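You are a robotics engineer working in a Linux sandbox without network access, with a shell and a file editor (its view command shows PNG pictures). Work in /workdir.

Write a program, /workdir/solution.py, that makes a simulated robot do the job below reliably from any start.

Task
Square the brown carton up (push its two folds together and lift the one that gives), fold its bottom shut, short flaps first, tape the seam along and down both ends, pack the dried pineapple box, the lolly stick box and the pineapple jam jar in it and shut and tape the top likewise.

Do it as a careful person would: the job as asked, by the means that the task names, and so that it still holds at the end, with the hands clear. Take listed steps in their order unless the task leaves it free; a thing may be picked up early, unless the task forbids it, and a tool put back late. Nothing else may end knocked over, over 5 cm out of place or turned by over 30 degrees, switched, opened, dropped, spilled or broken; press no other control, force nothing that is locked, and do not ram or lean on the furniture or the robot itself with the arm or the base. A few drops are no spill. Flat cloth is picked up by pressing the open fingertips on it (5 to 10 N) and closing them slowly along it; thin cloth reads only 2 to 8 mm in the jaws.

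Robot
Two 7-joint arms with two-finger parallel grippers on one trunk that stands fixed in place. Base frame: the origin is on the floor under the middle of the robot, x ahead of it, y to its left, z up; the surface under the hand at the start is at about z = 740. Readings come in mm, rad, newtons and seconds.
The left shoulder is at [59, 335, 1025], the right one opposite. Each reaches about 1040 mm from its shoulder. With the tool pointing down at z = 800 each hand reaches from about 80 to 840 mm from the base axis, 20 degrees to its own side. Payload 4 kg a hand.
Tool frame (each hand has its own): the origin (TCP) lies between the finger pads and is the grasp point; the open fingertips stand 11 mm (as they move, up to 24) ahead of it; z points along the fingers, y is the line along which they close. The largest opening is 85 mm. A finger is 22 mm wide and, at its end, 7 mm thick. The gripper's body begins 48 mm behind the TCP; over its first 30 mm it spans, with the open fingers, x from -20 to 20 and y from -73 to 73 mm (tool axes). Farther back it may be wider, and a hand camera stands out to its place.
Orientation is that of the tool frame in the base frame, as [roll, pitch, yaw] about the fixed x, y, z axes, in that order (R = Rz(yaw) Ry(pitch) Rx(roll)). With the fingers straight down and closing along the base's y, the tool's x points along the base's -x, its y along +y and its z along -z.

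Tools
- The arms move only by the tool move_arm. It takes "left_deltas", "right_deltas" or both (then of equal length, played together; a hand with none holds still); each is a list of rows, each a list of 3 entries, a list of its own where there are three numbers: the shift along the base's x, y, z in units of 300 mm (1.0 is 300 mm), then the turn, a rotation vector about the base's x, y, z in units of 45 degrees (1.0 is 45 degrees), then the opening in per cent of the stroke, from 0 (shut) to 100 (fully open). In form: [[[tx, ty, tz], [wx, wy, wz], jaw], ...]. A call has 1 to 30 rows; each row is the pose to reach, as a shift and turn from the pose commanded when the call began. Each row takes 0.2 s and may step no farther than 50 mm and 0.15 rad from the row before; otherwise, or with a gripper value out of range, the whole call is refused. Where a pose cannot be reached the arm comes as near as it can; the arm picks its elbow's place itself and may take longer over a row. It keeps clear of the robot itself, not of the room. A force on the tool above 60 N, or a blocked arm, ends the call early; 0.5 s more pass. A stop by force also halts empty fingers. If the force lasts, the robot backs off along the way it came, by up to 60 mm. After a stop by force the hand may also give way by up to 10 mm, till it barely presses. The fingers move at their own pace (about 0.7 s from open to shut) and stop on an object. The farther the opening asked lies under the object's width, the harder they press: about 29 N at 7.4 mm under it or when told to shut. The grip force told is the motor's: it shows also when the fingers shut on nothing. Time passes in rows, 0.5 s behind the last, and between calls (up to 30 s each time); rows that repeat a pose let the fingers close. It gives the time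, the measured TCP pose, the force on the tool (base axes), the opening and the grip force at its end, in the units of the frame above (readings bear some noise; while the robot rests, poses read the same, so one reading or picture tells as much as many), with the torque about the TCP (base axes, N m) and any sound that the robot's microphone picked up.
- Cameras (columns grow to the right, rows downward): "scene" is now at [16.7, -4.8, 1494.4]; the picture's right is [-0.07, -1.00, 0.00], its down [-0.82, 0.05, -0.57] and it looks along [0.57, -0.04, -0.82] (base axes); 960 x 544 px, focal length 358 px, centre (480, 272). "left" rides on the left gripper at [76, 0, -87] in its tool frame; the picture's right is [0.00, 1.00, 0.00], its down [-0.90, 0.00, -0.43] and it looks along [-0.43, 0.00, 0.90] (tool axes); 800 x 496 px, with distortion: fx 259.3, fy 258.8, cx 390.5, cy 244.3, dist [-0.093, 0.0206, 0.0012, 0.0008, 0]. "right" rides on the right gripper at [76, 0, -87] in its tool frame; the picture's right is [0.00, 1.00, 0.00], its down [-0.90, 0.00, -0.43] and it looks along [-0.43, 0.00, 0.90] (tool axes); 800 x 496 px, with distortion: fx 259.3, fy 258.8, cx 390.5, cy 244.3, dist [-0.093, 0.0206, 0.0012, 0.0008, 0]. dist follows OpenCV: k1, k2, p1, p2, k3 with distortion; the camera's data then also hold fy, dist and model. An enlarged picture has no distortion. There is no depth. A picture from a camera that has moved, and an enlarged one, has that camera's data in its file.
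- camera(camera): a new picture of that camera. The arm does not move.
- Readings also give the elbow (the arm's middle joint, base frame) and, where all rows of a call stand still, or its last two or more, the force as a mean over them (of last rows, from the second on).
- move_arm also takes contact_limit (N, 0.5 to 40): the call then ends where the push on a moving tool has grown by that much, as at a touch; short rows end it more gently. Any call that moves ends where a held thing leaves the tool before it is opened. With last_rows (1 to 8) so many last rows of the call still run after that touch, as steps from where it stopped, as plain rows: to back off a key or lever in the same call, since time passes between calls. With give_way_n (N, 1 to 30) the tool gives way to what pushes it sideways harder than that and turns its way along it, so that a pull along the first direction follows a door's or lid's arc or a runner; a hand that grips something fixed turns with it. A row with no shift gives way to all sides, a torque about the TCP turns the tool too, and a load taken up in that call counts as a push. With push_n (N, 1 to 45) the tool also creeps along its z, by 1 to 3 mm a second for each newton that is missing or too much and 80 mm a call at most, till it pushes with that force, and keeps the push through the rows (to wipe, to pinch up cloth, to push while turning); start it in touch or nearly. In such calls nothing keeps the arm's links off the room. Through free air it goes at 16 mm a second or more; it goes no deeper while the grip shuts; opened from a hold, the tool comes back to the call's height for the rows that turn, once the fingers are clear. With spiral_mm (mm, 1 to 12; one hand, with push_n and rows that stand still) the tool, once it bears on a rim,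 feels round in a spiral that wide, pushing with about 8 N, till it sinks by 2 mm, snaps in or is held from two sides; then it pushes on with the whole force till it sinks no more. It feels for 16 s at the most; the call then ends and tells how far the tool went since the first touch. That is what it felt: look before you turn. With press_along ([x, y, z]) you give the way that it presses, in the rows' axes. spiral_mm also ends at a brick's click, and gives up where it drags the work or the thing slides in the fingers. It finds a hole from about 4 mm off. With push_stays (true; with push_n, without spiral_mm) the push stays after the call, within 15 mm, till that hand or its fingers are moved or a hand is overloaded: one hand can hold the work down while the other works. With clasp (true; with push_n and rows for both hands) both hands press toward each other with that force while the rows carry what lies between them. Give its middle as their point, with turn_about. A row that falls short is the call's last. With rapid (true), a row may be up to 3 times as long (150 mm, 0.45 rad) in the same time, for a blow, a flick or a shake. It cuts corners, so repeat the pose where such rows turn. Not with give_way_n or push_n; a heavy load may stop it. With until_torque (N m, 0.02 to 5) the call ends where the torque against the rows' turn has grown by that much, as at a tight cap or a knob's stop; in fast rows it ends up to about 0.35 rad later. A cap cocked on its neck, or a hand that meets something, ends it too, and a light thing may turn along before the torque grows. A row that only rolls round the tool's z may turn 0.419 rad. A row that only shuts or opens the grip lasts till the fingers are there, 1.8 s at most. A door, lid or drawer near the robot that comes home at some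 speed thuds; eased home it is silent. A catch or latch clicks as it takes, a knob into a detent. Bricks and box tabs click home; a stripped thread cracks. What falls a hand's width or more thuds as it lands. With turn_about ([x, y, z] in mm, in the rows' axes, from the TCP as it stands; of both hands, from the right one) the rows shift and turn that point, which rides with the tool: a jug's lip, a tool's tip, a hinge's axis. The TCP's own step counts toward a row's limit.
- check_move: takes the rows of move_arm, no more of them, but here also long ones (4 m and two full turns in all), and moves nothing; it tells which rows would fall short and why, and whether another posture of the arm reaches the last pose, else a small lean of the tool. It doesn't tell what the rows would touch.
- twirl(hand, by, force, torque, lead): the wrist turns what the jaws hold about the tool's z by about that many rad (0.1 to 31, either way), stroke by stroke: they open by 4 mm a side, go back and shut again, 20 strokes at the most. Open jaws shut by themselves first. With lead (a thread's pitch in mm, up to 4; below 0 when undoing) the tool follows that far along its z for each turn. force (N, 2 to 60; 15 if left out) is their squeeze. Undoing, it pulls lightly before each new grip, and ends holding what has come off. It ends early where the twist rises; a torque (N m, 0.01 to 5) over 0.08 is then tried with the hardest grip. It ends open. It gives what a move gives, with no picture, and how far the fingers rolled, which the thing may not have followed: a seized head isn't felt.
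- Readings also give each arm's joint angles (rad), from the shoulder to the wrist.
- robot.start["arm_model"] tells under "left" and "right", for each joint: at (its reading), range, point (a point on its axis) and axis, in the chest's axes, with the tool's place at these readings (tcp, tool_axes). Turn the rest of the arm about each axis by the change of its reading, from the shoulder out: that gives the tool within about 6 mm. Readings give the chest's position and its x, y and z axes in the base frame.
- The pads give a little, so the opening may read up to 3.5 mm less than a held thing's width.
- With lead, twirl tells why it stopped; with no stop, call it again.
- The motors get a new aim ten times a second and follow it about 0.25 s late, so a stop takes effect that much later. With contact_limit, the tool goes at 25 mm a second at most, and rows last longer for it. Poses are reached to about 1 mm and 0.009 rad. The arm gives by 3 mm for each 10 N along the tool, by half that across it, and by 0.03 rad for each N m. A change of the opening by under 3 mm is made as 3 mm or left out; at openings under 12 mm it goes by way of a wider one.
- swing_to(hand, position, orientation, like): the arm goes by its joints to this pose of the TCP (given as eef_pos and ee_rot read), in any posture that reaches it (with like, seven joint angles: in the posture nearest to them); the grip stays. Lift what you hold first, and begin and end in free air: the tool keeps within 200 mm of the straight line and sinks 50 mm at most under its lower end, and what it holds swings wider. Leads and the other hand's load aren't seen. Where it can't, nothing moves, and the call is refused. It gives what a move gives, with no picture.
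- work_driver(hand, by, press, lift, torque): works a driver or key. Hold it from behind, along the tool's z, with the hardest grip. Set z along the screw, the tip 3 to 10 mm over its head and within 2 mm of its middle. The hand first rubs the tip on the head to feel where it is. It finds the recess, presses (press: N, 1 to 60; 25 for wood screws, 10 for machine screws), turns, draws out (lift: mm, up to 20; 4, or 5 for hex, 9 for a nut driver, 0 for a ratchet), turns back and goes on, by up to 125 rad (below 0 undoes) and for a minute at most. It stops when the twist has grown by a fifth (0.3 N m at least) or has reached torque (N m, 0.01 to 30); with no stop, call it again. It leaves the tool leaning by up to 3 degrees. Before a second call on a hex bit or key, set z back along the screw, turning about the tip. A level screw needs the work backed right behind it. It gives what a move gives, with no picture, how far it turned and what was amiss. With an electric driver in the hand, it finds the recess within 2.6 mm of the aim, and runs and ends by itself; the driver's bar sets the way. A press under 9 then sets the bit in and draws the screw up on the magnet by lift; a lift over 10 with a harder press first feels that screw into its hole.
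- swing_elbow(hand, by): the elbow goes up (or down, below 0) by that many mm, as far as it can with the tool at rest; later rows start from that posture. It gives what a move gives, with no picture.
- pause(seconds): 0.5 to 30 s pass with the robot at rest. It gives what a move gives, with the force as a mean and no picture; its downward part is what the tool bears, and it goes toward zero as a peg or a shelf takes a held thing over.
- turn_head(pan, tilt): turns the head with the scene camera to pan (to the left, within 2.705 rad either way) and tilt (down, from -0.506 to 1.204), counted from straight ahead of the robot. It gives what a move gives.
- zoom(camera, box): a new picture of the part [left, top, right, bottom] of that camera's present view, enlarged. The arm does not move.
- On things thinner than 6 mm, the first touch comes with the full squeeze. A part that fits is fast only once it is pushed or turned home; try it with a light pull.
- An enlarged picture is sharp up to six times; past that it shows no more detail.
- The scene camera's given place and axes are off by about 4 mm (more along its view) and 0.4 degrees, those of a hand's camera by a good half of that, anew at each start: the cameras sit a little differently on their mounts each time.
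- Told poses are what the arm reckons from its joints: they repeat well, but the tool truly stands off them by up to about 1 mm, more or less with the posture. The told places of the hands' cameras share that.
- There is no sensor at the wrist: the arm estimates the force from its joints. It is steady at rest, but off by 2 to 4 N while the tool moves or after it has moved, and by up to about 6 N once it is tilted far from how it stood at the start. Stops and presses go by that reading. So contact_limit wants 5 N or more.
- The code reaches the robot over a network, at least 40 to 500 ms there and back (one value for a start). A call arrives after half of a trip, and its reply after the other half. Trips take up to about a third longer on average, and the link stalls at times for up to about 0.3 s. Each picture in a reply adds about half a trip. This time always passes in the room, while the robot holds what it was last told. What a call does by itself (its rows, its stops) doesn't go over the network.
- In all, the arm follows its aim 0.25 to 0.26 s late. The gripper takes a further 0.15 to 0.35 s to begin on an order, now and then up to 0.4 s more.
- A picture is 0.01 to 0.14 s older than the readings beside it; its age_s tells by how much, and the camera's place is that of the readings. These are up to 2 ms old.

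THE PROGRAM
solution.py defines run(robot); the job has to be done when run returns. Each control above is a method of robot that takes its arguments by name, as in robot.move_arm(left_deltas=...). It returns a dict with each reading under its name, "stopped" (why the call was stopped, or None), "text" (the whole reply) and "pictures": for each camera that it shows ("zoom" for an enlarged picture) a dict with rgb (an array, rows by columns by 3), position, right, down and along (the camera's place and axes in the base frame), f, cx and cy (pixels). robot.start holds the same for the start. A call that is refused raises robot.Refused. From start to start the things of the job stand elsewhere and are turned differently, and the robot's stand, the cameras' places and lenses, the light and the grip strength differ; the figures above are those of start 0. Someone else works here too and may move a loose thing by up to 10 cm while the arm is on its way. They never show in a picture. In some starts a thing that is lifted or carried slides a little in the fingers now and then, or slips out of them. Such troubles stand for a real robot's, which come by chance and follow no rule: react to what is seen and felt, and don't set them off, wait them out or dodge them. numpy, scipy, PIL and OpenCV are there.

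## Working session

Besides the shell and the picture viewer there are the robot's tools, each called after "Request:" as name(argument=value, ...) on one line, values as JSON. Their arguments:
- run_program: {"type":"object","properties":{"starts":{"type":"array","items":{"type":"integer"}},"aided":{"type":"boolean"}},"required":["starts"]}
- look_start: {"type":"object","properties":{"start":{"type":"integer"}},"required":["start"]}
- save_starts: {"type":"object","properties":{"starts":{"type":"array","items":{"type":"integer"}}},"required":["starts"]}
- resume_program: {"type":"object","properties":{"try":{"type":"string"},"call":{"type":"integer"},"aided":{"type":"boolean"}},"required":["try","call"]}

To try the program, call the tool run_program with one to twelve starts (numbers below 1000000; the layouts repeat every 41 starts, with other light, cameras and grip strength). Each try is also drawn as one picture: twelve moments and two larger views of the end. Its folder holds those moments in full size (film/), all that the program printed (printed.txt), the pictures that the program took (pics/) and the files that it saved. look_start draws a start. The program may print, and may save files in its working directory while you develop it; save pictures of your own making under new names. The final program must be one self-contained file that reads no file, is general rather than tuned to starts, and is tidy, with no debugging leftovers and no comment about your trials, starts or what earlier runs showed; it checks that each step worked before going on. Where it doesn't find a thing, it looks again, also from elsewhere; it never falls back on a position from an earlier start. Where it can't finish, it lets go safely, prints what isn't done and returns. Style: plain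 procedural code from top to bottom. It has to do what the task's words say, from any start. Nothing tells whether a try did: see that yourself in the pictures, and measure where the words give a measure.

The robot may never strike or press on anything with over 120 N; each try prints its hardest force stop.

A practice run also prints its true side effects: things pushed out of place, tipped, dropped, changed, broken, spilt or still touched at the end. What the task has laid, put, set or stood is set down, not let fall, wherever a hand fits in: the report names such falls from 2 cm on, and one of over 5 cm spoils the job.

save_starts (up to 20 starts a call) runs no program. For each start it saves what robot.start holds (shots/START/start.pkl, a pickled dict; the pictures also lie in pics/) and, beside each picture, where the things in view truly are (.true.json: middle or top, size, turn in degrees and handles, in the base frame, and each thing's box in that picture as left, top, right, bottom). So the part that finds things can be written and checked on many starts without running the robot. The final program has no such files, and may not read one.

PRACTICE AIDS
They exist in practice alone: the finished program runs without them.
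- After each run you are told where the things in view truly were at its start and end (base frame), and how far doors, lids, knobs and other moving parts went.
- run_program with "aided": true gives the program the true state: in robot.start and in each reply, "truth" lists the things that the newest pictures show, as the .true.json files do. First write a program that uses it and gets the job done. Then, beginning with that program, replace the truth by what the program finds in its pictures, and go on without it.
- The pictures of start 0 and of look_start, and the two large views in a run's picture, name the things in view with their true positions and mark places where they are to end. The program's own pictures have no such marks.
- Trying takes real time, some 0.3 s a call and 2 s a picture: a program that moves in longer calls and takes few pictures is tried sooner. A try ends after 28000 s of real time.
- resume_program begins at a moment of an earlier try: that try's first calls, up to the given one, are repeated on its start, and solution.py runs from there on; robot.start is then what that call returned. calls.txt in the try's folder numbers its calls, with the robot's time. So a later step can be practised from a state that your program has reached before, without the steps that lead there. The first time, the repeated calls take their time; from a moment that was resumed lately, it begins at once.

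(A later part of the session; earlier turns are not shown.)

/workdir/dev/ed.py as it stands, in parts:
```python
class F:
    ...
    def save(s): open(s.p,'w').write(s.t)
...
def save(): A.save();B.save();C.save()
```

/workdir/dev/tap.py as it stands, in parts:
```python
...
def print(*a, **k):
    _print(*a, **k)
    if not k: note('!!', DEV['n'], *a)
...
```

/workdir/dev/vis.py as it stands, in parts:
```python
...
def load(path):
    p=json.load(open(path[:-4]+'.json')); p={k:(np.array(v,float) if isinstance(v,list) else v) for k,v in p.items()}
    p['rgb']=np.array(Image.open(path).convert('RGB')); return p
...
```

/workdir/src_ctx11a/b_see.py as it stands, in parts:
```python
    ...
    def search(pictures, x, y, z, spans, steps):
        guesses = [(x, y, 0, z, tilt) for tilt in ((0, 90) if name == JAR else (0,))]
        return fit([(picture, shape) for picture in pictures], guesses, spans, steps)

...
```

Request:
run_program(starts=[412,413,414,415,416,417,418,419,421,423])

```text
start 412: the program ran to its end; ended at 1197 s after 434 calls; force stops 0; side effects: none; picture: runs/072_start412/film.png
truly, at the start (base frame, mm): brown carton middle [445.0, -242.0, 742.0], turned -87.0 degrees; dried pineapple box middle [608.0, 119.0, 764.0], turned 161.0 degrees; brown carton inside top [403.0, -245.0, 823.0], turned -87.0 degrees; lolly stick box middle [636.0, 199.0, 759.0], turned 161.0 degrees; pineapple jam jar middle [582.0, 43.0, 774.0], turned 161.0 degrees; brown carton back wall middle [455.0, -402.0, 751.0], turned to 178.0 degrees (shut 90.0, open 0.0); brown carton back top flap middle [544.0, -397.0, 751.0], turned to 0.0 degrees (shut 90.0, open 0.0); brown carton back bottom flap middle [366.0, -407.0, 751.0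], turned to 0.0 degrees (shut 90.0, open 0.0); brown carton front top flap middle [534.0, -237.0, 742.0], turned to 0.0 degrees (shut 90.0, open 0.0); brown carton left wall middle [443.0, -212.0, 748.0], turned to 2.0 degrees (shut 90.0, open 0.0); brown carton left top flap middle [528.0, -207.0, 748.0], turned to 0.0 degrees (shut 90.0, open 0.0); brown carton front bottom flap middle [357.0, -248.0, 742.0], turned to 0.0 degrees (shut 90.0, open 0.0); brown carton left bottom flap middle [359.0, -217.0, 748.0], turned to 0.0 degrees (shut 90.0, open 0.0); teal goods tray middle [610.0, 124.0, 745.0], turned 161.0 degrees; red tape gun middle [491.0, -689.0, 769.0], turned 32.0 degrees; carton leaflet middle [819.0, -329.0, 873.0], turned -86.0 degrees
truly, at the end (base frame, mm): brown carton middle [511.0, -214.0, 790.0], turned -90.0 degrees; dried pineapple box middle [427.0, -254.0, 767.0], turned -89.0 degrees; lolly stick box middle [429.0, -256.0, 802.0], turned -89.0 degrees; pineapple jam jar middle [426.0, -152.0, 777.0], turned -29.0 degrees; brown carton right top flap middle [428.0, -289.0, 834.0], turned to 90.0 degrees (shut 90.0, open 0.0); brown carton right wall middle [429.0, -330.0, 790.0], turned to 87.7 degrees (shut 90.0, open 0.0); brown carton back top flap middle [388.0, -221.0, 838.0], turned to 90.3 degrees (shut 90.0, open 0.0); brown carton front top flap middle [470.0, -215.0, 838.0], turned to 90.3 degrees (shut 90.0, open 0.0); brown carton right bottom flap middle [428.0, -289.0, 745.0], turned to 89.7 degrees (shut 90.0, open 0.0); brown carton back wall middle [347.0, -221.0, 790.0], turned to 92.3 degrees (shut 90.0, open 0.0); brown carton left top flap middle [431.0, -147.0, 834.0], turned to 90.0 degrees (shut 90.0, open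 0.0); red tape gun middle [490.0, -688.0, 769.0], turned 32.0 degrees; brown carton back bottom flap middle [388.0, -221.0, 742.0], turned to 90.0 degrees (shut 90.0, open 0.0)
truly, parts that move: brown carton back wall turns from 90 (shut) to 0 (open) degrees: 178 at the start, 49.3 to 178 on the way, 92.3 at the end; brown carton back top flap turns from 90 (shut) to 0 (open) degrees: 0 at the start, -1.3 to 90.3 on the way, 90.3 at the end; brown carton back bottom flap turns from 90 (shut) to 0 (open) degrees: 0 at the start, -1.4 to 90.3 on the way, 90 at the end; brown carton front top flap turns from 90 (shut) to 0 (open) degrees: 0 at the start, -1.8 to 90.4 on the way, 90.3 at the end; brown carton left wall turns from 90 (shut) to 0 (open) degrees: 2 at the start, 2 to 130.7 on the way, 87.7 at the end; brown carton left top flap turns from 90 (shut) to 0 (open) degrees: 0 at the start, 0 to 94.4 on the way, 90 at the end; brown carton front bottom flap turns from 90 (shut) to 0 (open) degrees: 0 at the start, -0.5 to 90.4 on the way, 90 at the end; brown carton left bottom flap turns from 90 (shut) to 0 (open) degrees: 0 at the start, 0 to 94.3 on the way, 89.7 at the end
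The carton is packed and taped.

start 413: the program ran to its end; ended at 1113 s after 437 calls; force stops 0; side effects: none; picture: runs/072_start413/film.png
truly, at the start (base frame, mm): brown carton middle [450.0, -184.0, 742.0], turned -100.0 degrees; dried pineapple box middle [583.0, 154.0, 764.0], turned 82.0 degrees; brown carton inside top [408.0, -177.0, 823.0], turned -100.0 degrees; lolly stick box middle [667.0, 143.0, 759.0], turned 82.0 degrees; pineapple jam jar middle [504.0, 164.0, 774.0], turned 82.0 degrees; teal goods tray middle [588.0, 153.0, 745.0], turned 82.0 degrees; brown carton back wall middle [423.0, -341.0, 751.0], turned to 178.0 degrees (shut 90.0, open 0.0); brown carton back top flap middle [510.0, -356.0, 751.0], turned to 0.0 degrees (shut 90.0, open 0.0); brown carton back bottom flap middle [335.0, -326.0, 751.0], turned to 0.0 degrees (shut 90.0, open 0.0); brown carton left wall middle [455.0, -154.0, 748.0], turned to 2.0 degrees (shut 90.0, open 0.0); brown carton front top flap middle [537.0, -199.0, 742.0], turned to 0.0 degrees (shut 90.0, open 0.0); brown carton left top flap middle [538.0, -168.0, 748.0], turned to 0.0 degrees (shut 90.0, open 0.0); brown carton front bottom flap middle [362.0, -169.0, 742.0], turned to 0.0 degrees (shut 90.0, open 0.0); brown carton left bottom flap middle [371.0, -140.0, 748.0], turned to 0.0 degrees (shut 90.0, open 0.0); red tape gun middle [477.0, -572.0, 769.0], turned -1.0 degrees; carton leaflet middle [815.0, -261.0, 873.0], turned -94.0 degrees
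truly, at the end (base frame, mm): brown carton middle [511.0, -201.0, 790.0], turned -91.0 degrees; lolly stick box middle [427.0, -242.0, 802.0], turned -90.0 degrees; pineapple jam jar middle [427.0, -137.0, 777.0], turned -98.0 degrees; brown carton right top flap middle [427.0, -274.0, 834.0], turned to 90.0 degrees (shut 90.0, open 0.0); brown carton right wall middle [428.0, -315.0, 790.0], turned to 88.0 degrees (shut 90.0, open 0.0); red tape gun middle [476.0, -573.0, 769.0], turned 0.0 degrees; brown carton back top flap middle [388.0, -205.0, 838.0], turned to 90.3 degrees (shut 90.0, open 0.0); brown carton front top flap middle [470.0, -201.0, 838.0], turned to 90.3 degrees (shut 90.0, open 0.0); brown carton back wall middle [347.0, -205.0, 790.0], turned to 92.0 degrees (shut 90.0, open 0.0); brown carton left top flap middle [431.0, -132.0, 834.0], turned to 90.0 degrees (shut 90.0, open 0.0)
truly, parts that move: brown carton back wall turns from 90 (shut) to 0 (open) degrees: 178 at the start, 49.8 to 178 on the way, 92 at the end; brown carton back top flap turns from 90 (shut) to 0 (open) degrees: 0 at the start, -1 to 90.3 on the way, 90.3 at the end; brown carton back bottom flap turns from 90 (shut) to 0 (open) degrees: 0 at the start, 0 to 90.3 on the way, 90 at the end; brown carton left wall turns from 90 (shut) to 0 (open) degrees: 2 at the start, 2 to 130.2 on the way, 88 at the end; brown carton front top flap turns from 90 (shut) to 0 (open) degrees: 0 at the start, -1.4 to 90.4 on the way, 90.3 at the end; brown carton left top flap turns from 90 (shut) to 0 (open) degrees: 0 at the start, 0 to 95.3 on the way, 90 at the end; brown carton front bottom flap turns from 90 (shut) to 0 (open) degrees: 0 at the start, 0 to 90.4 on the way, 90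 at the end; brown carton left bottom flap turns from 90 (shut) to 0 (open) degrees: 0 at the start, 0 to 94.1 on the way, 89.7 at the end
The carton is packed and taped.

start 414: the program ran to its end; ended at 1025 s after 436 calls; force stops 0; side effects: none; picture: runs/072_start414/film.png
truly, at the start (base frame, mm): brown carton middle [452.0, -191.0, 742.0], turned -102.0 degrees; dried pineapple box middle [533.0, 184.0, 764.0], turned 69.0 degrees; brown carton inside top [411.0, -182.0, 823.0], turned -102.0 degrees; lolly stick box middle [613.0, 153.0, 759.0], turned 69.0 degrees; pineapple jam jar middle [459.0, 213.0, 774.0], turned 69.0 degrees; brown carton back top flap middle [505.0, -366.0, 751.0], turned to 0.0 degrees (shut 90.0, open 0.0); brown carton back wall middle [418.0, -347.0, 751.0], turned to 178.0 degrees (shut 90.0, open 0.0); teal goods tray middle [538.0, 182.0, 745.0], turned 69.0 degrees; brown carton front top flap middle [539.0, -210.0, 742.0], turned to 0.0 degrees (shut 90.0, open 0.0); brown carton left top flap middle [542.0, -180.0, 748.0], turned to 0.0 degrees (shut 90.0, open 0.0); brown carton left wall middle [459.0, -162.0, 748.0], turned to 2.0 degrees (shut 90.0, open 0.0); brown carton back bottom flap middle [331.0, -328.0, 751.0], turned to 0.0 degrees (shut 90.0, open 0.0); carton leaflet middle [816.0, -288.0, 873.0], turned -82.0 degrees; red tape gun middle [493.0, -582.0, 769.0], turned -6.0 degrees; brown carton front bottom flap middle [365.0, -172.0, 742.0], turned to 0.0 degrees (shut 90.0, open 0.0); brown carton left bottom flap middle [376.0, -143.0, 748.0], turned to 0.0 degrees (shut 90.0, open 0.0)
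truly, at the end (base frame, mm): brown carton middle [512.0, -200.0, 790.0], turned -90.0 degrees; lolly stick box middle [427.0, -239.0, 802.0], turned -90.0 degrees; pineapple jam jar middle [427.0, -134.0, 777.0], turned -105.0 degrees; brown carton right top flap middle [428.0, -274.0, 834.0], turned to 90.0 degrees (shut 90.0, open 0.0); brown carton right wall middle [430.0, -314.0, 790.0], turned to 88.0 degrees (shut 90.0, open 0.0); brown carton back top flap middle [389.0, -205.0, 838.0], turned to 90.3 degrees (shut 90.0, open 0.0); brown carton front top flap middle [471.0, -200.0, 838.0], turned to 90.3 degrees (shut 90.0, open 0.0); red tape gun middle [491.0, -578.0, 769.0], turned -6.0 degrees; brown carton back wall middle [348.0, -205.0, 790.0], turned to 92.0 degrees (shut 90.0, open 0.0); brown carton left top flap middle [431.0, -131.0, 834.0], turned to 90.0 degrees (shut 90.0, open 0.0)
truly, parts that move: brown carton back top flap turns from 90 (shut) to 0 (open) degrees: 0 at the start, -0.8 to 90.3 on the way, 90.3 at the end; brown carton back wall turns from 90 (shut) to 0 (open) degrees: 178 at the start, 49.8 to 178 on the way, 92 at the end; brown carton front top flap turns from 90 (shut) to 0 (open) degrees: 0 at the start, -1.1 to 90.4 on the way, 90.3 at the end; brown carton left top flap turns from 90 (shut) to 0 (open) degrees: 0 at the start, 0 to 93.9 on the way, 90 at the end; brown carton left wall turns from 90 (shut) to 0 (open) degrees: 2 at the start, 2 to 130.2 on the way, 88 at the end; brown carton back bottom flap turns from 90 (shut) to 0 (open) degrees: 0 at the start, 0 to 90.3 on the way, 90 at the end; brown carton front bottom flap turns from 90 (shut) to 0 (open) degrees: 0 at the start, 0 to 90.4 on the way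, 90 at the end; brown carton left bottom flap turns from 90 (shut) to 0 (open) degrees: 0 at the start, 0 to 93.2 on the way, 89.7 at the end
The carton is packed and taped.

start 415: the program ran to its end; ended at 1118 s after 436 calls; force stops 0; side effects: none; picture: runs/072_start415/film.png
truly, at the start (base frame, mm): brown carton middle [383.0, -141.0, 742.0], turned -107.0 degrees; dried pineapple box middle [503.0, 133.0, 764.0], turned -89.0 degrees; brown carton inside top [342.0, -129.0, 823.0], turned -107.0 degrees; lolly stick box middle [418.0, 132.0, 759.0], turned -89.0 degrees; pineapple jam jar middle [583.0, 134.0, 774.0], turned -89.0 degrees; teal goods tray middle [498.0, 133.0, 745.0], turned -89.0 degrees; brown carton left top flap middle [473.0, -138.0, 748.0], turned to 0.0 degrees (shut 90.0, open 0.0); brown carton left wall middle [392.0, -113.0, 748.0], turned to 2.0 degrees (shut 90.0, open 0.0); brown carton front top flap middle [467.0, -168.0, 742.0], turned to 0.0 degrees (shut 90.0, open 0.0); brown carton back top flap middle [420.0, -320.0, 751.0], turned to 0.0 degrees (shut 90.0, open 0.0); brown carton back wall middle [335.0, -294.0, 751.0], turned to 178.0 degrees (shut 90.0, open 0.0); brown carton left bottom flap middle [310.0, -87.0, 748.0], turned to 0.0 degrees (shut 90.0, open 0.0); brown carton front bottom flap middle [298.0, -115.0, 742.0], turned to 0.0 degrees (shut 90.0, open 0.0); brown carton back bottom flap middle [250.0, -268.0, 751.0], turned to 0.0 degrees (shut 90.0, open 0.0); carton leaflet middle [761.0, -200.0, 873.0], turned -89.0 degrees
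truly, at the end (base frame, mm): brown carton middle [511.0, -199.0, 790.0], turned -90.0 degrees; lolly stick box middle [429.0, -238.0, 802.0], turned 91.0 degrees; pineapple jam jar middle [428.0, -135.0, 777.0], turned 81.0 degrees; brown carton right top flap middle [428.0, -272.0, 834.0], turned to 90.0 degrees (shut 90.0, open 0.0); brown carton right wall middle [429.0, -313.0, 790.0], turned to 87.7 degrees (shut 90.0, open 0.0); red tape gun middle [427.0, -585.0, 769.0], turned 22.0 degrees; brown carton back top flap middle [388.0, -204.0, 838.0], turned to 90.3 degrees (shut 90.0, open 0.0); brown carton front top flap middle [471.0, -198.0, 838.0], turned to 90.3 degrees (shut 90.0, open 0.0); brown carton back wall middle [348.0, -204.0, 790.0], turned to 92.3 degrees (shut 90.0, open 0.0); brown carton left top flap middle [431.0, -130.0, 834.0], turned to 90.0 degrees (shut 90.0, open 0.0)
truly, parts that move: brown carton left top flap turns from 90 (shut) to 0 (open) degrees: 0 at the start, 0 to 93.9 on the way, 90 at the end; brown carton left wall turns from 90 (shut) to 0 (open) degrees: 2 at the start, 2 to 130.5 on the way, 87.7 at the end; brown carton front top flap turns from 90 (shut) to 0 (open) degrees: 0 at the start, -1.4 to 90.4 on the way, 90.3 at the end; brown carton back top flap turns from 90 (shut) to 0 (open) degrees: 0 at the start, -1.4 to 90.3 on the way, 90.3 at the end; brown carton back wall turns from 90 (shut) to 0 (open) degrees: 178 at the start, 49.5 to 178 on the way, 92.3 at the end; brown carton left bottom flap turns from 90 (shut) to 0 (open) degrees: 0 at the start, 0 to 93.8 on the way, 89.7 at the end; brown carton front bottom flap turns from 90 (shut) to 0 (open) degrees: 0 at the start, 0 to 90.4 on the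 way, 90 at the end; brown carton back bottom flap turns from 90 (shut) to 0 (open) degrees: 0 at the start, 0 to 90.3 on the way, 90 at the end
The carton is packed and taped.

start 416: the program ran to its end; ended at 1384 s after 589 calls; force stops 0; side effects: none; picture: runs/072_start416/film.png
truly, at the start (base frame, mm): brown carton middle [412.0, -158.0, 742.0], turned -68.0 degrees; dried pineapple box middle [384.0, 158.0, 764.0], turned -143.0 degrees; brown carton inside top [373.0, -174.0, 823.0], turned -68.0 degrees; lolly stick box middle [333.0, 226.0, 759.0], turned -143.0 degrees; pineapple jam jar middle [432.0, 94.0, 774.0], turned -143.0 degrees; teal goods tray middle [381.0, 162.0, 745.0], turned -143.0 degrees; brown carton back wall middle [472.0, -306.0, 751.0], turned to 178.0 degrees (shut 90.0, open 0.0); brown carton back bottom flap middle [390.0, -340.0, 751.0], turned to 0.0 degrees (shut 90.0, open 0.0); brown carton back top flap middle [554.0, -272.0, 751.0], turned to 0.0 degrees (shut 90.0, open 0.0); brown carton front bottom flap middle [329.0, -192.0, 742.0], turned to 0.0 degrees (shut 90.0, open 0.0); brown carton left wall middle [400.0, -130.0, 748.0], turned to 2.0 degrees (shut 90.0, open 0.0); brown carton left bottom flap middle [322.0, -162.0, 748.0], turned to 0.0 degrees (shut 90.0, open 0.0); brown carton front top flap middle [494.0, -124.0, 742.0], turned to 0.0 degrees (shut 90.0, open 0.0); brown carton left top flap middle [479.0, -98.0, 748.0], turned to 0.0 degrees (shut 90.0, open 0.0); red tape gun middle [441.0, -538.0, 769.0], turned -16.0 degrees; carton leaflet middle [761.0, -130.0, 873.0], turned -91.0 degrees
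truly, at the end (base frame, mm): brown carton middle [511.0, -200.0, 790.0], turned -90.0 degrees; lolly stick box middle [426.0, -242.0, 802.0], turned -90.0 degrees; pineapple jam jar middle [426.0, -136.0, 777.0], turned 46.0 degrees; brown carton right top flap middle [428.0, -274.0, 834.0], turned to 90.0 degrees (shut 90.0, open 0.0); brown carton right wall middle [429.0, -314.0, 790.0], turned to 87.7 degrees (shut 90.0, open 0.0); red tape gun middle [442.0, -536.0, 769.0], turned -15.0 degrees; brown carton back top flap middle [388.0, -205.0, 838.0], turned to 90.3 degrees (shut 90.0, open 0.0); brown carton front top flap middle [471.0, -200.0, 838.0], turned to 90.3 degrees (shut 90.0, open 0.0); brown carton right bottom flap middle [428.0, -274.0, 745.0], turned to 89.7 degrees (shut 90.0, open 0.0); brown carton back wall middle [348.0, -205.0, 790.0], turned to 92.3 degrees (shut 90.0, open 0.0); brown carton left top flap middle [431.0, -131.0, 834.0], turned to 90.0 degrees (shut 90.0, open 0.0); brown carton back bottom flap middle [388.0, -205.0, 742.0], turned to 90.0 degrees (shut 90.0, open 0.0)
truly, parts that move: brown carton back wall turns from 90 (shut) to 0 (open) degrees: 178 at the start, 49.4 to 178 on the way, 92.3 at the end; brown carton back bottom flap turns from 90 (shut) to 0 (open) degrees: 0 at the start, 0 to 90.3 on the way, 90 at the end; brown carton back top flap turns from 90 (shut) to 0 (open) degrees: 0 at the start, -2.2 to 90.3 on the way, 90.3 at the end; brown carton front bottom flap turns from 90 (shut) to 0 (open) degrees: 0 at the start, 0 to 90.4 on the way, 90 at the end; brown carton left wall turns from 90 (shut) to 0 (open) degrees: 2 at the start, 2 to 130.6 on the way, 87.7 at the end; brown carton left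 bottom flap turns from 90 (shut) to 0 (open) degrees: 0 at the start, 0 to 94.6 on the way, 89.7 at the end; brown carton front top flap turns from 90 (shut) to 0 (open) degrees: 0 at the start, -1.6 to 90.4 on the way, 90.3 at the end; brown carton left top flap turns from 90 (shut) to 0 (open) degrees: 0 at the start, 0 to 93 on the way, 90 at the end
While trying to tape the bottom to one end: stopped in row 12 (right hand): the held thing left the tool
While trying to tape the bottom to the other end: stopped in row 18 (right hand): the held thing left the tool
The carton is packed and taped.

start 417: the program ran to its end; ended at 1209 s after 448 calls; force stops 0; side effects: none; picture: runs/072_start417/film.png
truly, at the start (base frame, mm): brown carton middle [420.0, -42.0, 742.0], turned -104.0 degrees; dried pineapple box middle [496.0, 259.0, 764.0], turned -125.0 degrees; brown carton inside top [379.0, -31.0, 823.0], turned -104.0 degrees; lolly stick box middle [426.0, 308.0, 759.0], turned -125.0 degrees; pineapple jam jar middle [562.0, 214.0, 774.0], turned -125.0 degrees; teal goods tray middle [492.0, 262.0, 745.0], turned -125.0 degrees; brown carton left top flap middle [510.0, -34.0, 748.0], turned to 0.0 degrees (shut 90.0, open 0.0); brown carton left wall middle [427.0, -13.0, 748.0], turned to 2.0 degrees (shut 90.0, open 0.0); brown carton front top flap middle [506.0, -64.0, 742.0], turned to 0.0 degrees (shut 90.0, open 0.0); brown carton back wall middle [380.0, -197.0, 751.0], turned to 178.0 degrees (shut 90.0, open 0.0); brown carton back top flap middle [466.0, -219.0, 751.0], turned to 0.0 degrees (shut 90.0, open 0.0); brown carton left bottom flap middle [345.0, 9.0, 748.0], turned to 0.0 degrees (shut 90.0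, open 0.0); brown carton front bottom flap middle [334.0, -20.0, 742.0], turned to 0.0 degrees (shut 90.0, open 0.0); brown carton back bottom flap middle [294.0, -174.0, 751.0], turned to 0.0 degrees (shut 90.0, open 0.0); carton leaflet middle [763.0, -142.0, 873.0], turned -96.0 degrees; red tape gun middle [436.0, -408.0, 769.0], turned 5.0 degrees
truly, at the end (base frame, mm): brown carton middle [512.0, -169.0, 790.0], turned -90.0 degrees; lolly stick box middle [428.0, -207.0, 802.0], turned 90.0 degrees; pineapple jam jar middle [428.0, -110.0, 777.0], turned 47.0 degrees; brown carton right top flap middle [429.0, -244.0, 834.0], turned to 90.0 degrees (shut 90.0, open 0.0); red tape gun middle [434.0, -406.0, 769.0], turned 4.0 degrees; brown carton right wall middle [431.0, -284.0, 790.0], turned to 87.6 degrees (shut 90.0, open 0.0); brown carton back top flap middle [390.0, -176.0, 838.0], turned to 90.3 degrees (shut 90.0, open 0.0); brown carton front top flap middle [472.0, -169.0, 838.0], turned to 90.3 degrees (shut 90.0, open 0.0); teal goods tray middle [492.0, 262.0, 745.0], turned -125.0 degrees; brown carton back wall middle [349.0, -176.0, 790.0], turned to 92.4 degrees (shut 90.0, open 0.0); brown carton left top flap middle [432.0, -101.0, 834.0], turned to 90.0 degrees (shut 90.0, open 0.0)
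truly, parts that move: brown carton left top flap turns from 90 (shut) to 0 (open) degrees: 0 at the start, 0 to 94.5 on the way, 90 at the end; brown carton left wall turns from 90 (shut) to 0 (open) degrees: 2 at the start, 2 to 130.3 on the way, 87.6 at the end; brown carton front top flap turns from 90 (shut) to 0 (open) degrees: 0 at the start, -1.9 to 90.4 on the way, 90.3 at the end; brown carton back wall turns from 90 (shut) to 0 (open) degrees: 178 at the start, 49.7 to 178 on the way, 92.4 at the end; brown carton back top flap turns from 90 (shut) to 0 (open) degrees: 0 at the start, -0.8 to 90.3 on the way, 90.3 at the end; brown carton left bottom flap turns from 90 (shut) to 0 (open) degrees: 0 at the start, 0 to 94.9 on the way, 89.7 at the end; brown carton front bottom flap turns from 90 (shut) to 0 (open) degrees: 0 at the start, -0.7 to 90.4 on the way, 90 at the end; brown carton back bottom flap turns from 90 (shut) to 0 (open) degrees: 0 at the start, -1.2 to 90.3 on the way, 90 at the end
The carton is packed and taped.

start 418: the program ran to its end; ended at 1407 s after 594 calls; force stops 0; side effects: none; picture: runs/072_start418/film.png
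truly, at the start (base frame, mm): brown carton middle [440.0, -177.0, 742.0], turned -116.0 degrees; dried pineapple box middle [497.0, 121.0, 764.0], turned 141.0 degrees; brown carton inside top [402.0, -158.0, 823.0], turned -116.0 degrees; lolly stick box middle [551.0, 187.0, 759.0], turned 141.0 degrees; pineapple jam jar middle [447.0, 59.0, 774.0], turned 141.0 degrees; brown carton left top flap middle [529.0, -187.0, 748.0], turned to 0.0 degrees (shut 90.0, open 0.0); brown carton front top flap middle [519.0, -216.0, 742.0], turned to 0.0 degrees (shut 90.0, open 0.0); brown carton left wall middle [453.0, -150.0, 748.0], turned to 2.0 degrees (shut 90.0, open 0.0); brown carton back top flap middle [449.0, -359.0, 751.0], turned to 0.0 degrees (shut 90.0, open 0.0); brown carton back wall middle [369.0, -320.0, 751.0], turned to 178.0 degrees (shut 90.0, open 0.0); teal goods tray middle [501.0, 125.0, 745.0], turned 141.0 degrees; brown carton left bottom flap middle [377.0, -112.0, 748.0], turned to 0.0 degrees (shut 90.0, open 0.0); brown carton front bottom flap middle [360.0, -138.0, 742.0], turned to 0.0 degrees (shut 90.0, open 0.0); brown carton back bottom flap middle [289.0, -281.0, 751.0], turned to 0.0 degrees (shut 90.0, open 0.0); carton leaflet middle [766.0, -244.0, 873.0], turned -90.0 degrees; red tape gun middle [441.0, -595.0, 769.0], turned 5.0 degrees
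truly, at the end (base frame, mm): brown carton middle [512.0, -214.0, 790.0], turned -90.0 degrees; dried pineapple box middle [427.0, -254.0, 767.0], turned -90.0 degrees; lolly stick box middle [427.0, -259.0, 802.0], turned -89.0 degrees; pineapple jam jar middle [427.0, -150.0, 777.0], turned -31.0 degrees; brown carton right top flap middle [429.0, -289.0, 834.0], turned to 90.0 degrees (shut 90.0, open 0.0); brown carton right wall middle [430.0, -329.0, 790.0], turned to 87.7 degrees (shut 90.0, open 0.0); brown carton back top flap middle [389.0, -220.0, 838.0], turned to 90.3 degrees (shut 90.0, open 0.0); brown carton front top flap middle [471.0, -214.0, 838.0], turned to 90.3 degrees (shut 90.0, open 0.0); red tape gun middle [445.0, -592.0, 769.0], turned 5.0 degrees; brown carton right bottom flap middle [429.0, -289.0, 745.0], turned to 89.7 degrees (shut 90.0, open 0.0); brown carton back wall middle [348.0, -220.0, 790.0], turned to 92.3 degrees (shut 90.0, open 0.0); brown carton left top flap middle [432.0, -146.0, 834.0], turned to 90.0 degrees (shut 90.0, open 0.0)
truly, parts that move: brown carton left top flap turns from 90 (shut) to 0 (open) degrees: 0 at the start, 0 to 93.8 on the way, 90 at the end; brown carton front top flap turns from 90 (shut) to 0 (open) degrees: 0 at the start, -1.8 to 90.4 on the way, 90.3 at the end; brown carton left wall turns from 90 (shut) to 0 (open) degrees: 2 at the start, 2 to 130.3 on the way, 87.7 at the end; brown carton back top flap turns from 90 (shut) to 0 (open) degrees: 0 at the start, -1.5 to 90.3 on the way, 90.3 at the end; brown carton back wall turns from 90 (shut) to 0 (open) degrees: 178 at the start, 49.7 to 178 on the way, 92.3 at the end; brown carton left bottom flap turns from 90 (shut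) to 0 (open) degrees: 0 at the start, 0 to 93.8 on the way, 89.7 at the end; brown carton front bottom flap turns from 90 (shut) to 0 (open) degrees: 0 at the start, -1 to 90.4 on the way, 90 at the end; brown carton back bottom flap turns from 90 (shut) to 0 (open) degrees: 0 at the start, -1.5 to 90.3 on the way, 90 at the end
While trying to tape the bottom to one end: stopped in row 12 (right hand): the held thing left the tool
While trying to tape the bottom to one end: out of reach
While trying to tape the top to the other end: stopped in row 9 (right hand): the held thing left the tool
The carton is packed and taped.

start 419: the program ran to its end; ended at 1072 s after 448 calls; force stops 0; side effects: none; picture: runs/072_start419/film.png
truly, at the start (base frame, mm): brown carton middle [420.0, -25.0, 742.0], turned -78.0 degrees; dried pineapple box middle [382.0, 276.0, 764.0], turned 50.0 degrees; brown carton inside top [378.0, -33.0, 823.0], turned -78.0 degrees; lolly stick box middle [447.0, 221.0, 759.0], turned 50.0 degrees; pineapple jam jar middle [321.0, 327.0, 774.0], turned 50.0 degrees; brown carton back wall middle [453.0, -181.0, 751.0], turned to 178.0 degrees (shut 90.0, open 0.0); brown carton back top flap middle [539.0, -163.0, 751.0], turned to 0.0 degrees (shut 90.0, open 0.0); teal goods tray middle [386.0, 273.0, 745.0], turned 50.0 degrees; brown carton left wall middle [413.0, 5.0, 748.0], turned to 2.0 degrees (shut 90.0, open 0.0); brown carton back bottom flap middle [366.0, -199.0, 751.0], turned to 0.0 degrees (shut 90.0, open 0.0); brown carton front top flap middle [507.0, -6.0, 742.0], turned to 0.0 degrees (shut 90.0, open 0.0); brown carton left top flap middle [497.0, 22.0, 748.0], turned to 0.0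 degrees (shut 90.0, open 0.0); brown carton front bottom flap middle [333.0, -43.0, 742.0], turned to 0.0 degrees (shut 90.0, open 0.0); brown carton left bottom flap middle [330.0, -13.0, 748.0], turned to 0.0 degrees (shut 90.0, open 0.0); carton leaflet middle [765.0, -135.0, 873.0], turned -97.0 degrees
truly, at the end (base frame, mm): brown carton middle [511.0, -197.0, 790.0], turned -90.0 degrees; lolly stick box middle [426.0, -239.0, 802.0], turned -89.0 degrees; pineapple jam jar middle [426.0, -129.0, 777.0], turned -104.0 degrees; brown carton right top flap middle [428.0, -270.0, 834.0], turned to 90.0 degrees (shut 90.0, open 0.0); red tape gun middle [449.0, -431.0, 769.0], turned 30.0 degrees; brown carton right wall middle [429.0, -310.0, 790.0], turned to 88.5 degrees (shut 90.0, open 0.0); brown carton back top flap middle [388.0, -200.0, 838.0], turned to 90.3 degrees (shut 90.0, open 0.0); brown carton front top flap middle [470.0, -197.0, 838.0], turned to 90.3 degrees (shut 90.0, open 0.0); brown carton right bottom flap middle [428.0, -270.0, 745.0], turned to 89.7 degrees (shut 90.0, open 0.0); teal goods tray middle [386.0, 273.0, 745.0], turned 50.0 degrees; brown carton back wall middle [348.0, -200.0, 790.0], turned to 91.5 degrees (shut 90.0, open 0.0); brown carton left top flap middle [431.0, -127.0, 834.0], turned to 90.0 degrees (shut 90.0, open 0.0)
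truly, parts that move: brown carton back wall turns from 90 (shut) to 0 (open) degrees: 178 at the start, 49.7 to 178 on the way, 91.5 at the end; brown carton back top flap turns from 90 (shut) to 0 (open) degrees: 0 at the start, -1.5 to 90.3 on the way, 90.3 at the end; brown carton left wall turns from 90 (shut) to 0 (open) degrees: 2 at the start, 2 to 130.3 on the way, 88.5 at the end; brown carton back bottom flap turns from 90 (shut) to 0 (open) degrees: 0 at the start, 0 to 90.3 on the way, 90 at the end; brown carton front top flap turns from 90 (shut) to 0 (open) degrees: 0 at the start, -1.2 to 90.4 on the way, 90.3 at the end; brown carton left top flap turns from 90 (shut) to 0 (open) degrees: 0 at the start, 0 to 94.2 on the way, 90 at the end; brown carton front bottom flap turns from 90 (shut) to 0 (open) degrees: 0 at the start, 0 to 90.4 on the way, 90 at the end; brown carton left bottom flap turns from 90 (shut) to 0 (open) degrees: 0 at the start, 0 to 93.3 on the way, 89.7 at the end
The carton is packed and taped.

start 421: the program ran to its end; ended at 1025 s after 433 calls; force stops 0; side effects: none; picture: runs/072_start421/film.png
truly, at the start (base frame, mm): brown carton middle [510.0, -239.0, 742.0], turned -127.0 degrees; dried pineapple box middle [528.0, 177.0, 764.0], turned -160.0 degrees; brown carton inside top [477.0, -214.0, 823.0], turned -127.0 degrees; lolly stick box middle [499.0, 258.0, 759.0], turned -160.0 degrees; pineapple jam jar middle [555.0, 102.0, 774.0], turned -160.0 degrees; brown carton back top flap middle [486.0, -421.0, 751.0], turned to 0.0 degrees (shut 90.0, open 0.0); brown carton front top flap middle [582.0, -293.0, 742.0], turned to 0.0 degrees (shut 90.0, open 0.0); brown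 carton back wall middle [415.0, -368.0, 751.0], turned to 178.0 degrees (shut 90.0, open 0.0); brown carton left top flap middle [597.0, -266.0, 748.0], turned to 0.0 degrees (shut 90.0, open 0.0); brown carton left wall middle [528.0, -215.0, 748.0], turned to 2.0 degrees (shut 90.0, open 0.0); teal goods tray middle [526.0, 182.0, 745.0], turned -160.0 degrees; brown carton back bottom flap middle [344.0, -314.0, 751.0], turned to 0.0 degrees (shut 90.0, open 0.0); brown carton front bottom flap middle [439.0, -186.0, 742.0], turned to 0.0 degrees (shut 90.0, open 0.0); brown carton left bottom flap middle [460.0, -164.0, 748.0], turned to 0.0 degrees (shut 90.0, open 0.0); carton leaflet middle [812.0, -262.0, 873.0], turned -89.0 degrees; red tape gun middle [447.0, -639.0, 769.0], turned 8.0 degrees
truly, at the end (base frame, mm): brown carton middle [511.0, -203.0, 790.0], turned -90.0 degrees; lolly stick box middle [427.0, -240.0, 802.0], turned -89.0 degrees; pineapple jam jar middle [425.0, -130.0, 777.0], turned 12.0 degrees; brown carton right top flap middle [428.0, -273.0, 834.0], turned to 90.0 degrees (shut 90.0, open 0.0); brown carton right wall middle [428.0, -314.0, 790.0], turned to 89.9 degrees (shut 90.0, open 0.0); brown carton front top flap middle [470.0, -202.0, 838.0], turned to 90.3 degrees (shut 90.0, open 0.0); brown carton back top flap middle [388.0, -202.0, 838.0], turned to 90.3 degrees (shut 90.0, open 0.0); red tape gun middle [441.0, -648.0, 769.0], turned 0.0 degrees; brown carton back wall middle [347.0, -201.0, 790.0], turned to 90.1 degrees (shut 90.0, open 0.0); brown carton left top flap middle [430.0, -131.0, 834.0], turned to 90.0 degrees (shut 90.0, open 0.0); brown carton back bottom flap middle [388.0, -202.0, 742.0],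 turned to 90.0 degrees (shut 90.0, open 0.0)
truly, parts that move: brown carton back top flap turns from 90 (shut) to 0 (open) degrees: 0 at the start, -1.1 to 90.3 on the way, 90.3 at the end; brown carton front top flap turns from 90 (shut) to 0 (open) degrees: 0 at the start, -1.6 to 90.5 on the way, 90.3 at the end; brown carton back wall turns from 90 (shut) to 0 (open) degrees: 178 at the start, 49.4 to 178 on the way, 90.1 at the end; brown carton left top flap turns from 90 (shut) to 0 (open) degrees: 0 at the start, 0 to 93.8 on the way, 90 at the end; brown carton left wall turns from 90 (shut) to 0 (open) degrees: 2 at the start, 2 to 130.6 on the way, 89.9 at the end; brown carton back bottom flap turns from 90 (shut) to 0 (open) degrees: 0 at the start, 0 to 90.3 on the way, 90 at the end; brown carton front bottom flap turns from 90 (shut) to 0 (open) degrees: 0 at the start, 0 to 90.5 on the way, 90 at the end; brown carton left bottom flap turns from 90 (shut) to 0 (open) degrees: 0 at the start, 0 to 94.3 on the way, 89.7 at the end
The carton is packed and taped.

start 423: the program ran to its end; ended at 1284 s after 527 calls; force stops 0; side effects: none; picture: runs/072_start423/film.png
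truly, at the start (base frame, mm): brown carton middle [401.0, -220.0, 742.0], turned -90.0 degrees; dried pineapple box middle [412.0, 42.0, 764.0], turned -109.0 degrees; brown carton inside top [358.0, -220.0, 823.0], turned -90.0 degrees; lolly stick box middle [331.0, 69.0, 759.0], turned -109.0 degrees; pineapple jam jar middle [488.0, 16.0, 774.0], turned -109.0 degrees; brown carton back top flap middle [489.0, -380.0, 751.0], turned to 0.0 degrees (shut 90.0, open 0.0); teal goods tray middle [407.0, 43.0, 745.0], turned -109.0 degrees; brown carton back wall middle [401.0, -380.0, 751.0], turned to 178.0 degrees (shut 90.0, open 0.0); brown carton back bottom flap middle [312.0, -380.0, 751.0], turned to 0.0 degrees (shut 90.0, open 0.0); brown carton front top flap middle [489.0, -220.0, 742.0], turned to 0.0 degrees (shut 90.0, open 0.0); brown carton left wall middle [401.0, -190.0, 748.0], turned to 2.0 degrees (shut 90.0, open 0.0); brown carton left bottom flap middle [316.0, -190.0, 748.0], turned to 0.0 degrees (shut 90.0, open 0.0); red tape gun middle [410.0, -640.0, 769.0], turned 10.0 degrees; brown carton left top flap middle [486.0, -190.0, 748.0], turned to 0.0 degrees (shut 90.0, open 0.0); carton leaflet middle [760.0, -300.0, 873.0], turned -90.0 degrees; brown carton front bottom flap middle [312.0, -220.0, 742.0], turned to 0.0 degrees (shut 90.0, open 0.0)
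truly, at the end (base frame, mm): brown carton middle [511.0, -253.0, 790.0], turned -90.0 degrees; lolly stick box middle [429.0, -294.0, 802.0], turned 91.0 degrees; pineapple jam jar middle [427.0, -189.0, 777.0], turned 73.0 degrees; brown carton right top flap middle [428.0, -327.0, 834.0], turned to 90.0 degrees (shut 90.0, open 0.0); brown carton right wall middle [429.0, -368.0, 790.0], turned to 87.6 degrees (shut 90.0, open 0.0); brown carton back top flap middle [388.0, -259.0, 838.0], turned to 90.3 degrees (shut 90.0, open 0.0); brown carton front top flap middle [470.0, -253.0, 838.0], turned to 90.3 degrees (shut 90.0, open 0.0); brown carton left top flap middle [431.0, -185.0, 834.0], turned to 90.0 degrees (shut 90.0, open 0.0); brown carton back wall middle [348.0, -259.0, 790.0], turned to 92.4 degrees (shut 90.0, open 0.0); red tape gun middle [410.0, -639.0, 769.0], turned 10.0 degrees; brown carton left wall middle [430.0, -144.0, 790.0], turned to 87.6 degrees (shut 90.0, open 0.0); carton leaflet middle [760.0, -300.0, 873.0], turned -90.0 degrees
truly, parts that move: brown carton back top flap turns from 90 (shut) to 0 (open) degrees: 0 at the start, -1.2 to 90.3 on the way, 90.3 at the end; brown carton back wall turns from 90 (shut) to 0 (open) degrees: 178 at the start, 49.5 to 178 on the way, 92.4 at the end; brown carton back bottom flap turns from 90 (shut) to 0 (open) degrees: 0 at the start, 0 to 90.3 on the way, 90 at the end; brown carton front top flap turns from 90 (shut) to 0 (open) degrees: 0 at the start, -1.4 to 90.4 on the way, 90.3 at the end; brown carton left wall turns from 90 (shut) to 0 (open) degrees: 2 at the start, 2 to 130.5 on the way, 87.6 at the end; brown carton left bottom flap turns from 90 (shut) to 0 (open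) degrees: 0 at the start, 0 to 94.1 on the way, 89.7 at the end; brown carton left top flap turns from 90 (shut) to 0 (open) degrees: 0 at the start, 0 to 93.5 on the way, 90 at the end; brown carton front bottom flap turns from 90 (shut) to 0 (open) degrees: 0 at the start, 0 to 90.4 on the way, 90 at the end
While trying to tape the bottom to the other end: stopped in row 5 (right hand): the held thing left the tool
While trying to tape the bottom to the other end: stopped in row 19 (right hand): the held thing left the tool
While trying to pack the pineapple jam jar: stopped in row 5 (left hand): the held thing left the tool
The carton is packed and taped.
```

```bash
cd /workdir; cat > dev/tapes.py <<'E'
"sheet of the right hand's views after each taping + last film frame"
import sys,glob,json,re
import numpy as np
from PIL import Image,ImageDraw
runs=sorted(glob.glob('/workdir/runs/'+sys.argv[1])); W,H=256,130
M=Image.new('RGB',(W*5,H*len(runs)))
for r,d in enumerate(runs):
    ps=[]
    for j in sorted(glob.glob(d+'/pics/*_right.json'),key=lambda p:int(re.search(r'(\d+)_right',p).group(1)))[1:]:
        c=json.load(open(j)); p=c['position']; a=c['along']
        if 1034<p[2]<1046 and abs(a[0]+.43)<.03 and abs(a[1])<.03 and p[1]<-380 and p[1]>-530 and 430<p[0]<490: ps.append(j[:-4]+'png')
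    print(d[-8:],len(ps),end='; ')
    for k,p in enumerate(ps[-4:]): M.paste(Image.open(p).convert('RGB').crop((10,60,330,240)).resize((W,H),Image.LANCZOS),(k*W,r*H))
    f=Image.open(sorted(glob.glob(d+'/film/*'))[-1]).convert('RGB'); w,h=f.size
    M.paste(f.crop((int(w*.25),int(h*.3),int(w*.8),int(h*.78))).resize((W,H),Image.LANCZOS),(4*W,r*H))
    ImageDraw.Draw(M).text((2,r*H+2),d[-3:],fill=(255,0,255))
M.save('/tmp/m.png')
E
python3 dev/tapes.py '072_*'
```

```text
start412 2; start413 2; start414 2; start415 2; start416 2; start417 2; start418 2; start419 2; start421 2; start423 2; 
```

View /tmp/m.png

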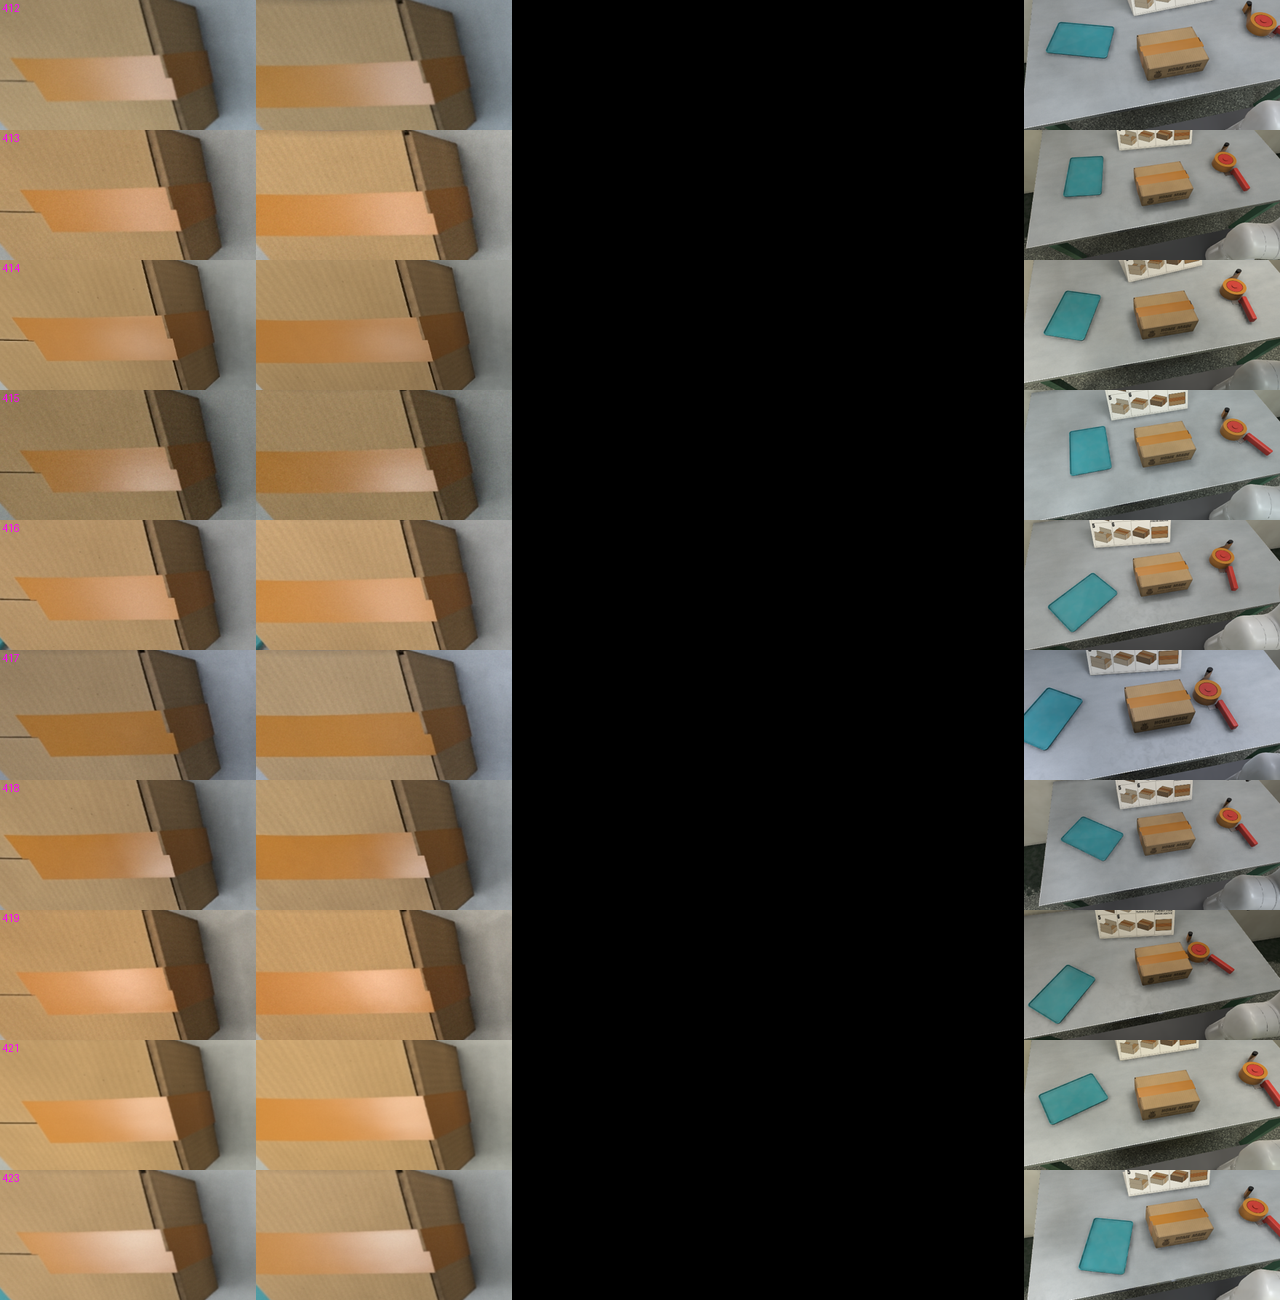

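```bash
cd /workdir; sed -i 's/if 1034<p\[2\]<1046 and/if (1034<p[2]<1046 or 1113<p[2]<1125) and/' dev/tapes.py; python3 dev/tapes.py '072_*'; python3 -c "
from PIL import Image
m=Image.open('/tmp/m.png'); o=Image.new('RGB',(1024,650)); o.paste(m.crop((0,0,512,650)),(0,0)); o.paste(m.crop((0,650,512,1300)),(512,0)); o.save('/tmp/m.png')"
```

```text
start412 4; start413 4; start414 4; start415 4; start416 4; start417 4; start418 4; start419 4; start421 4; start423 4; 
```

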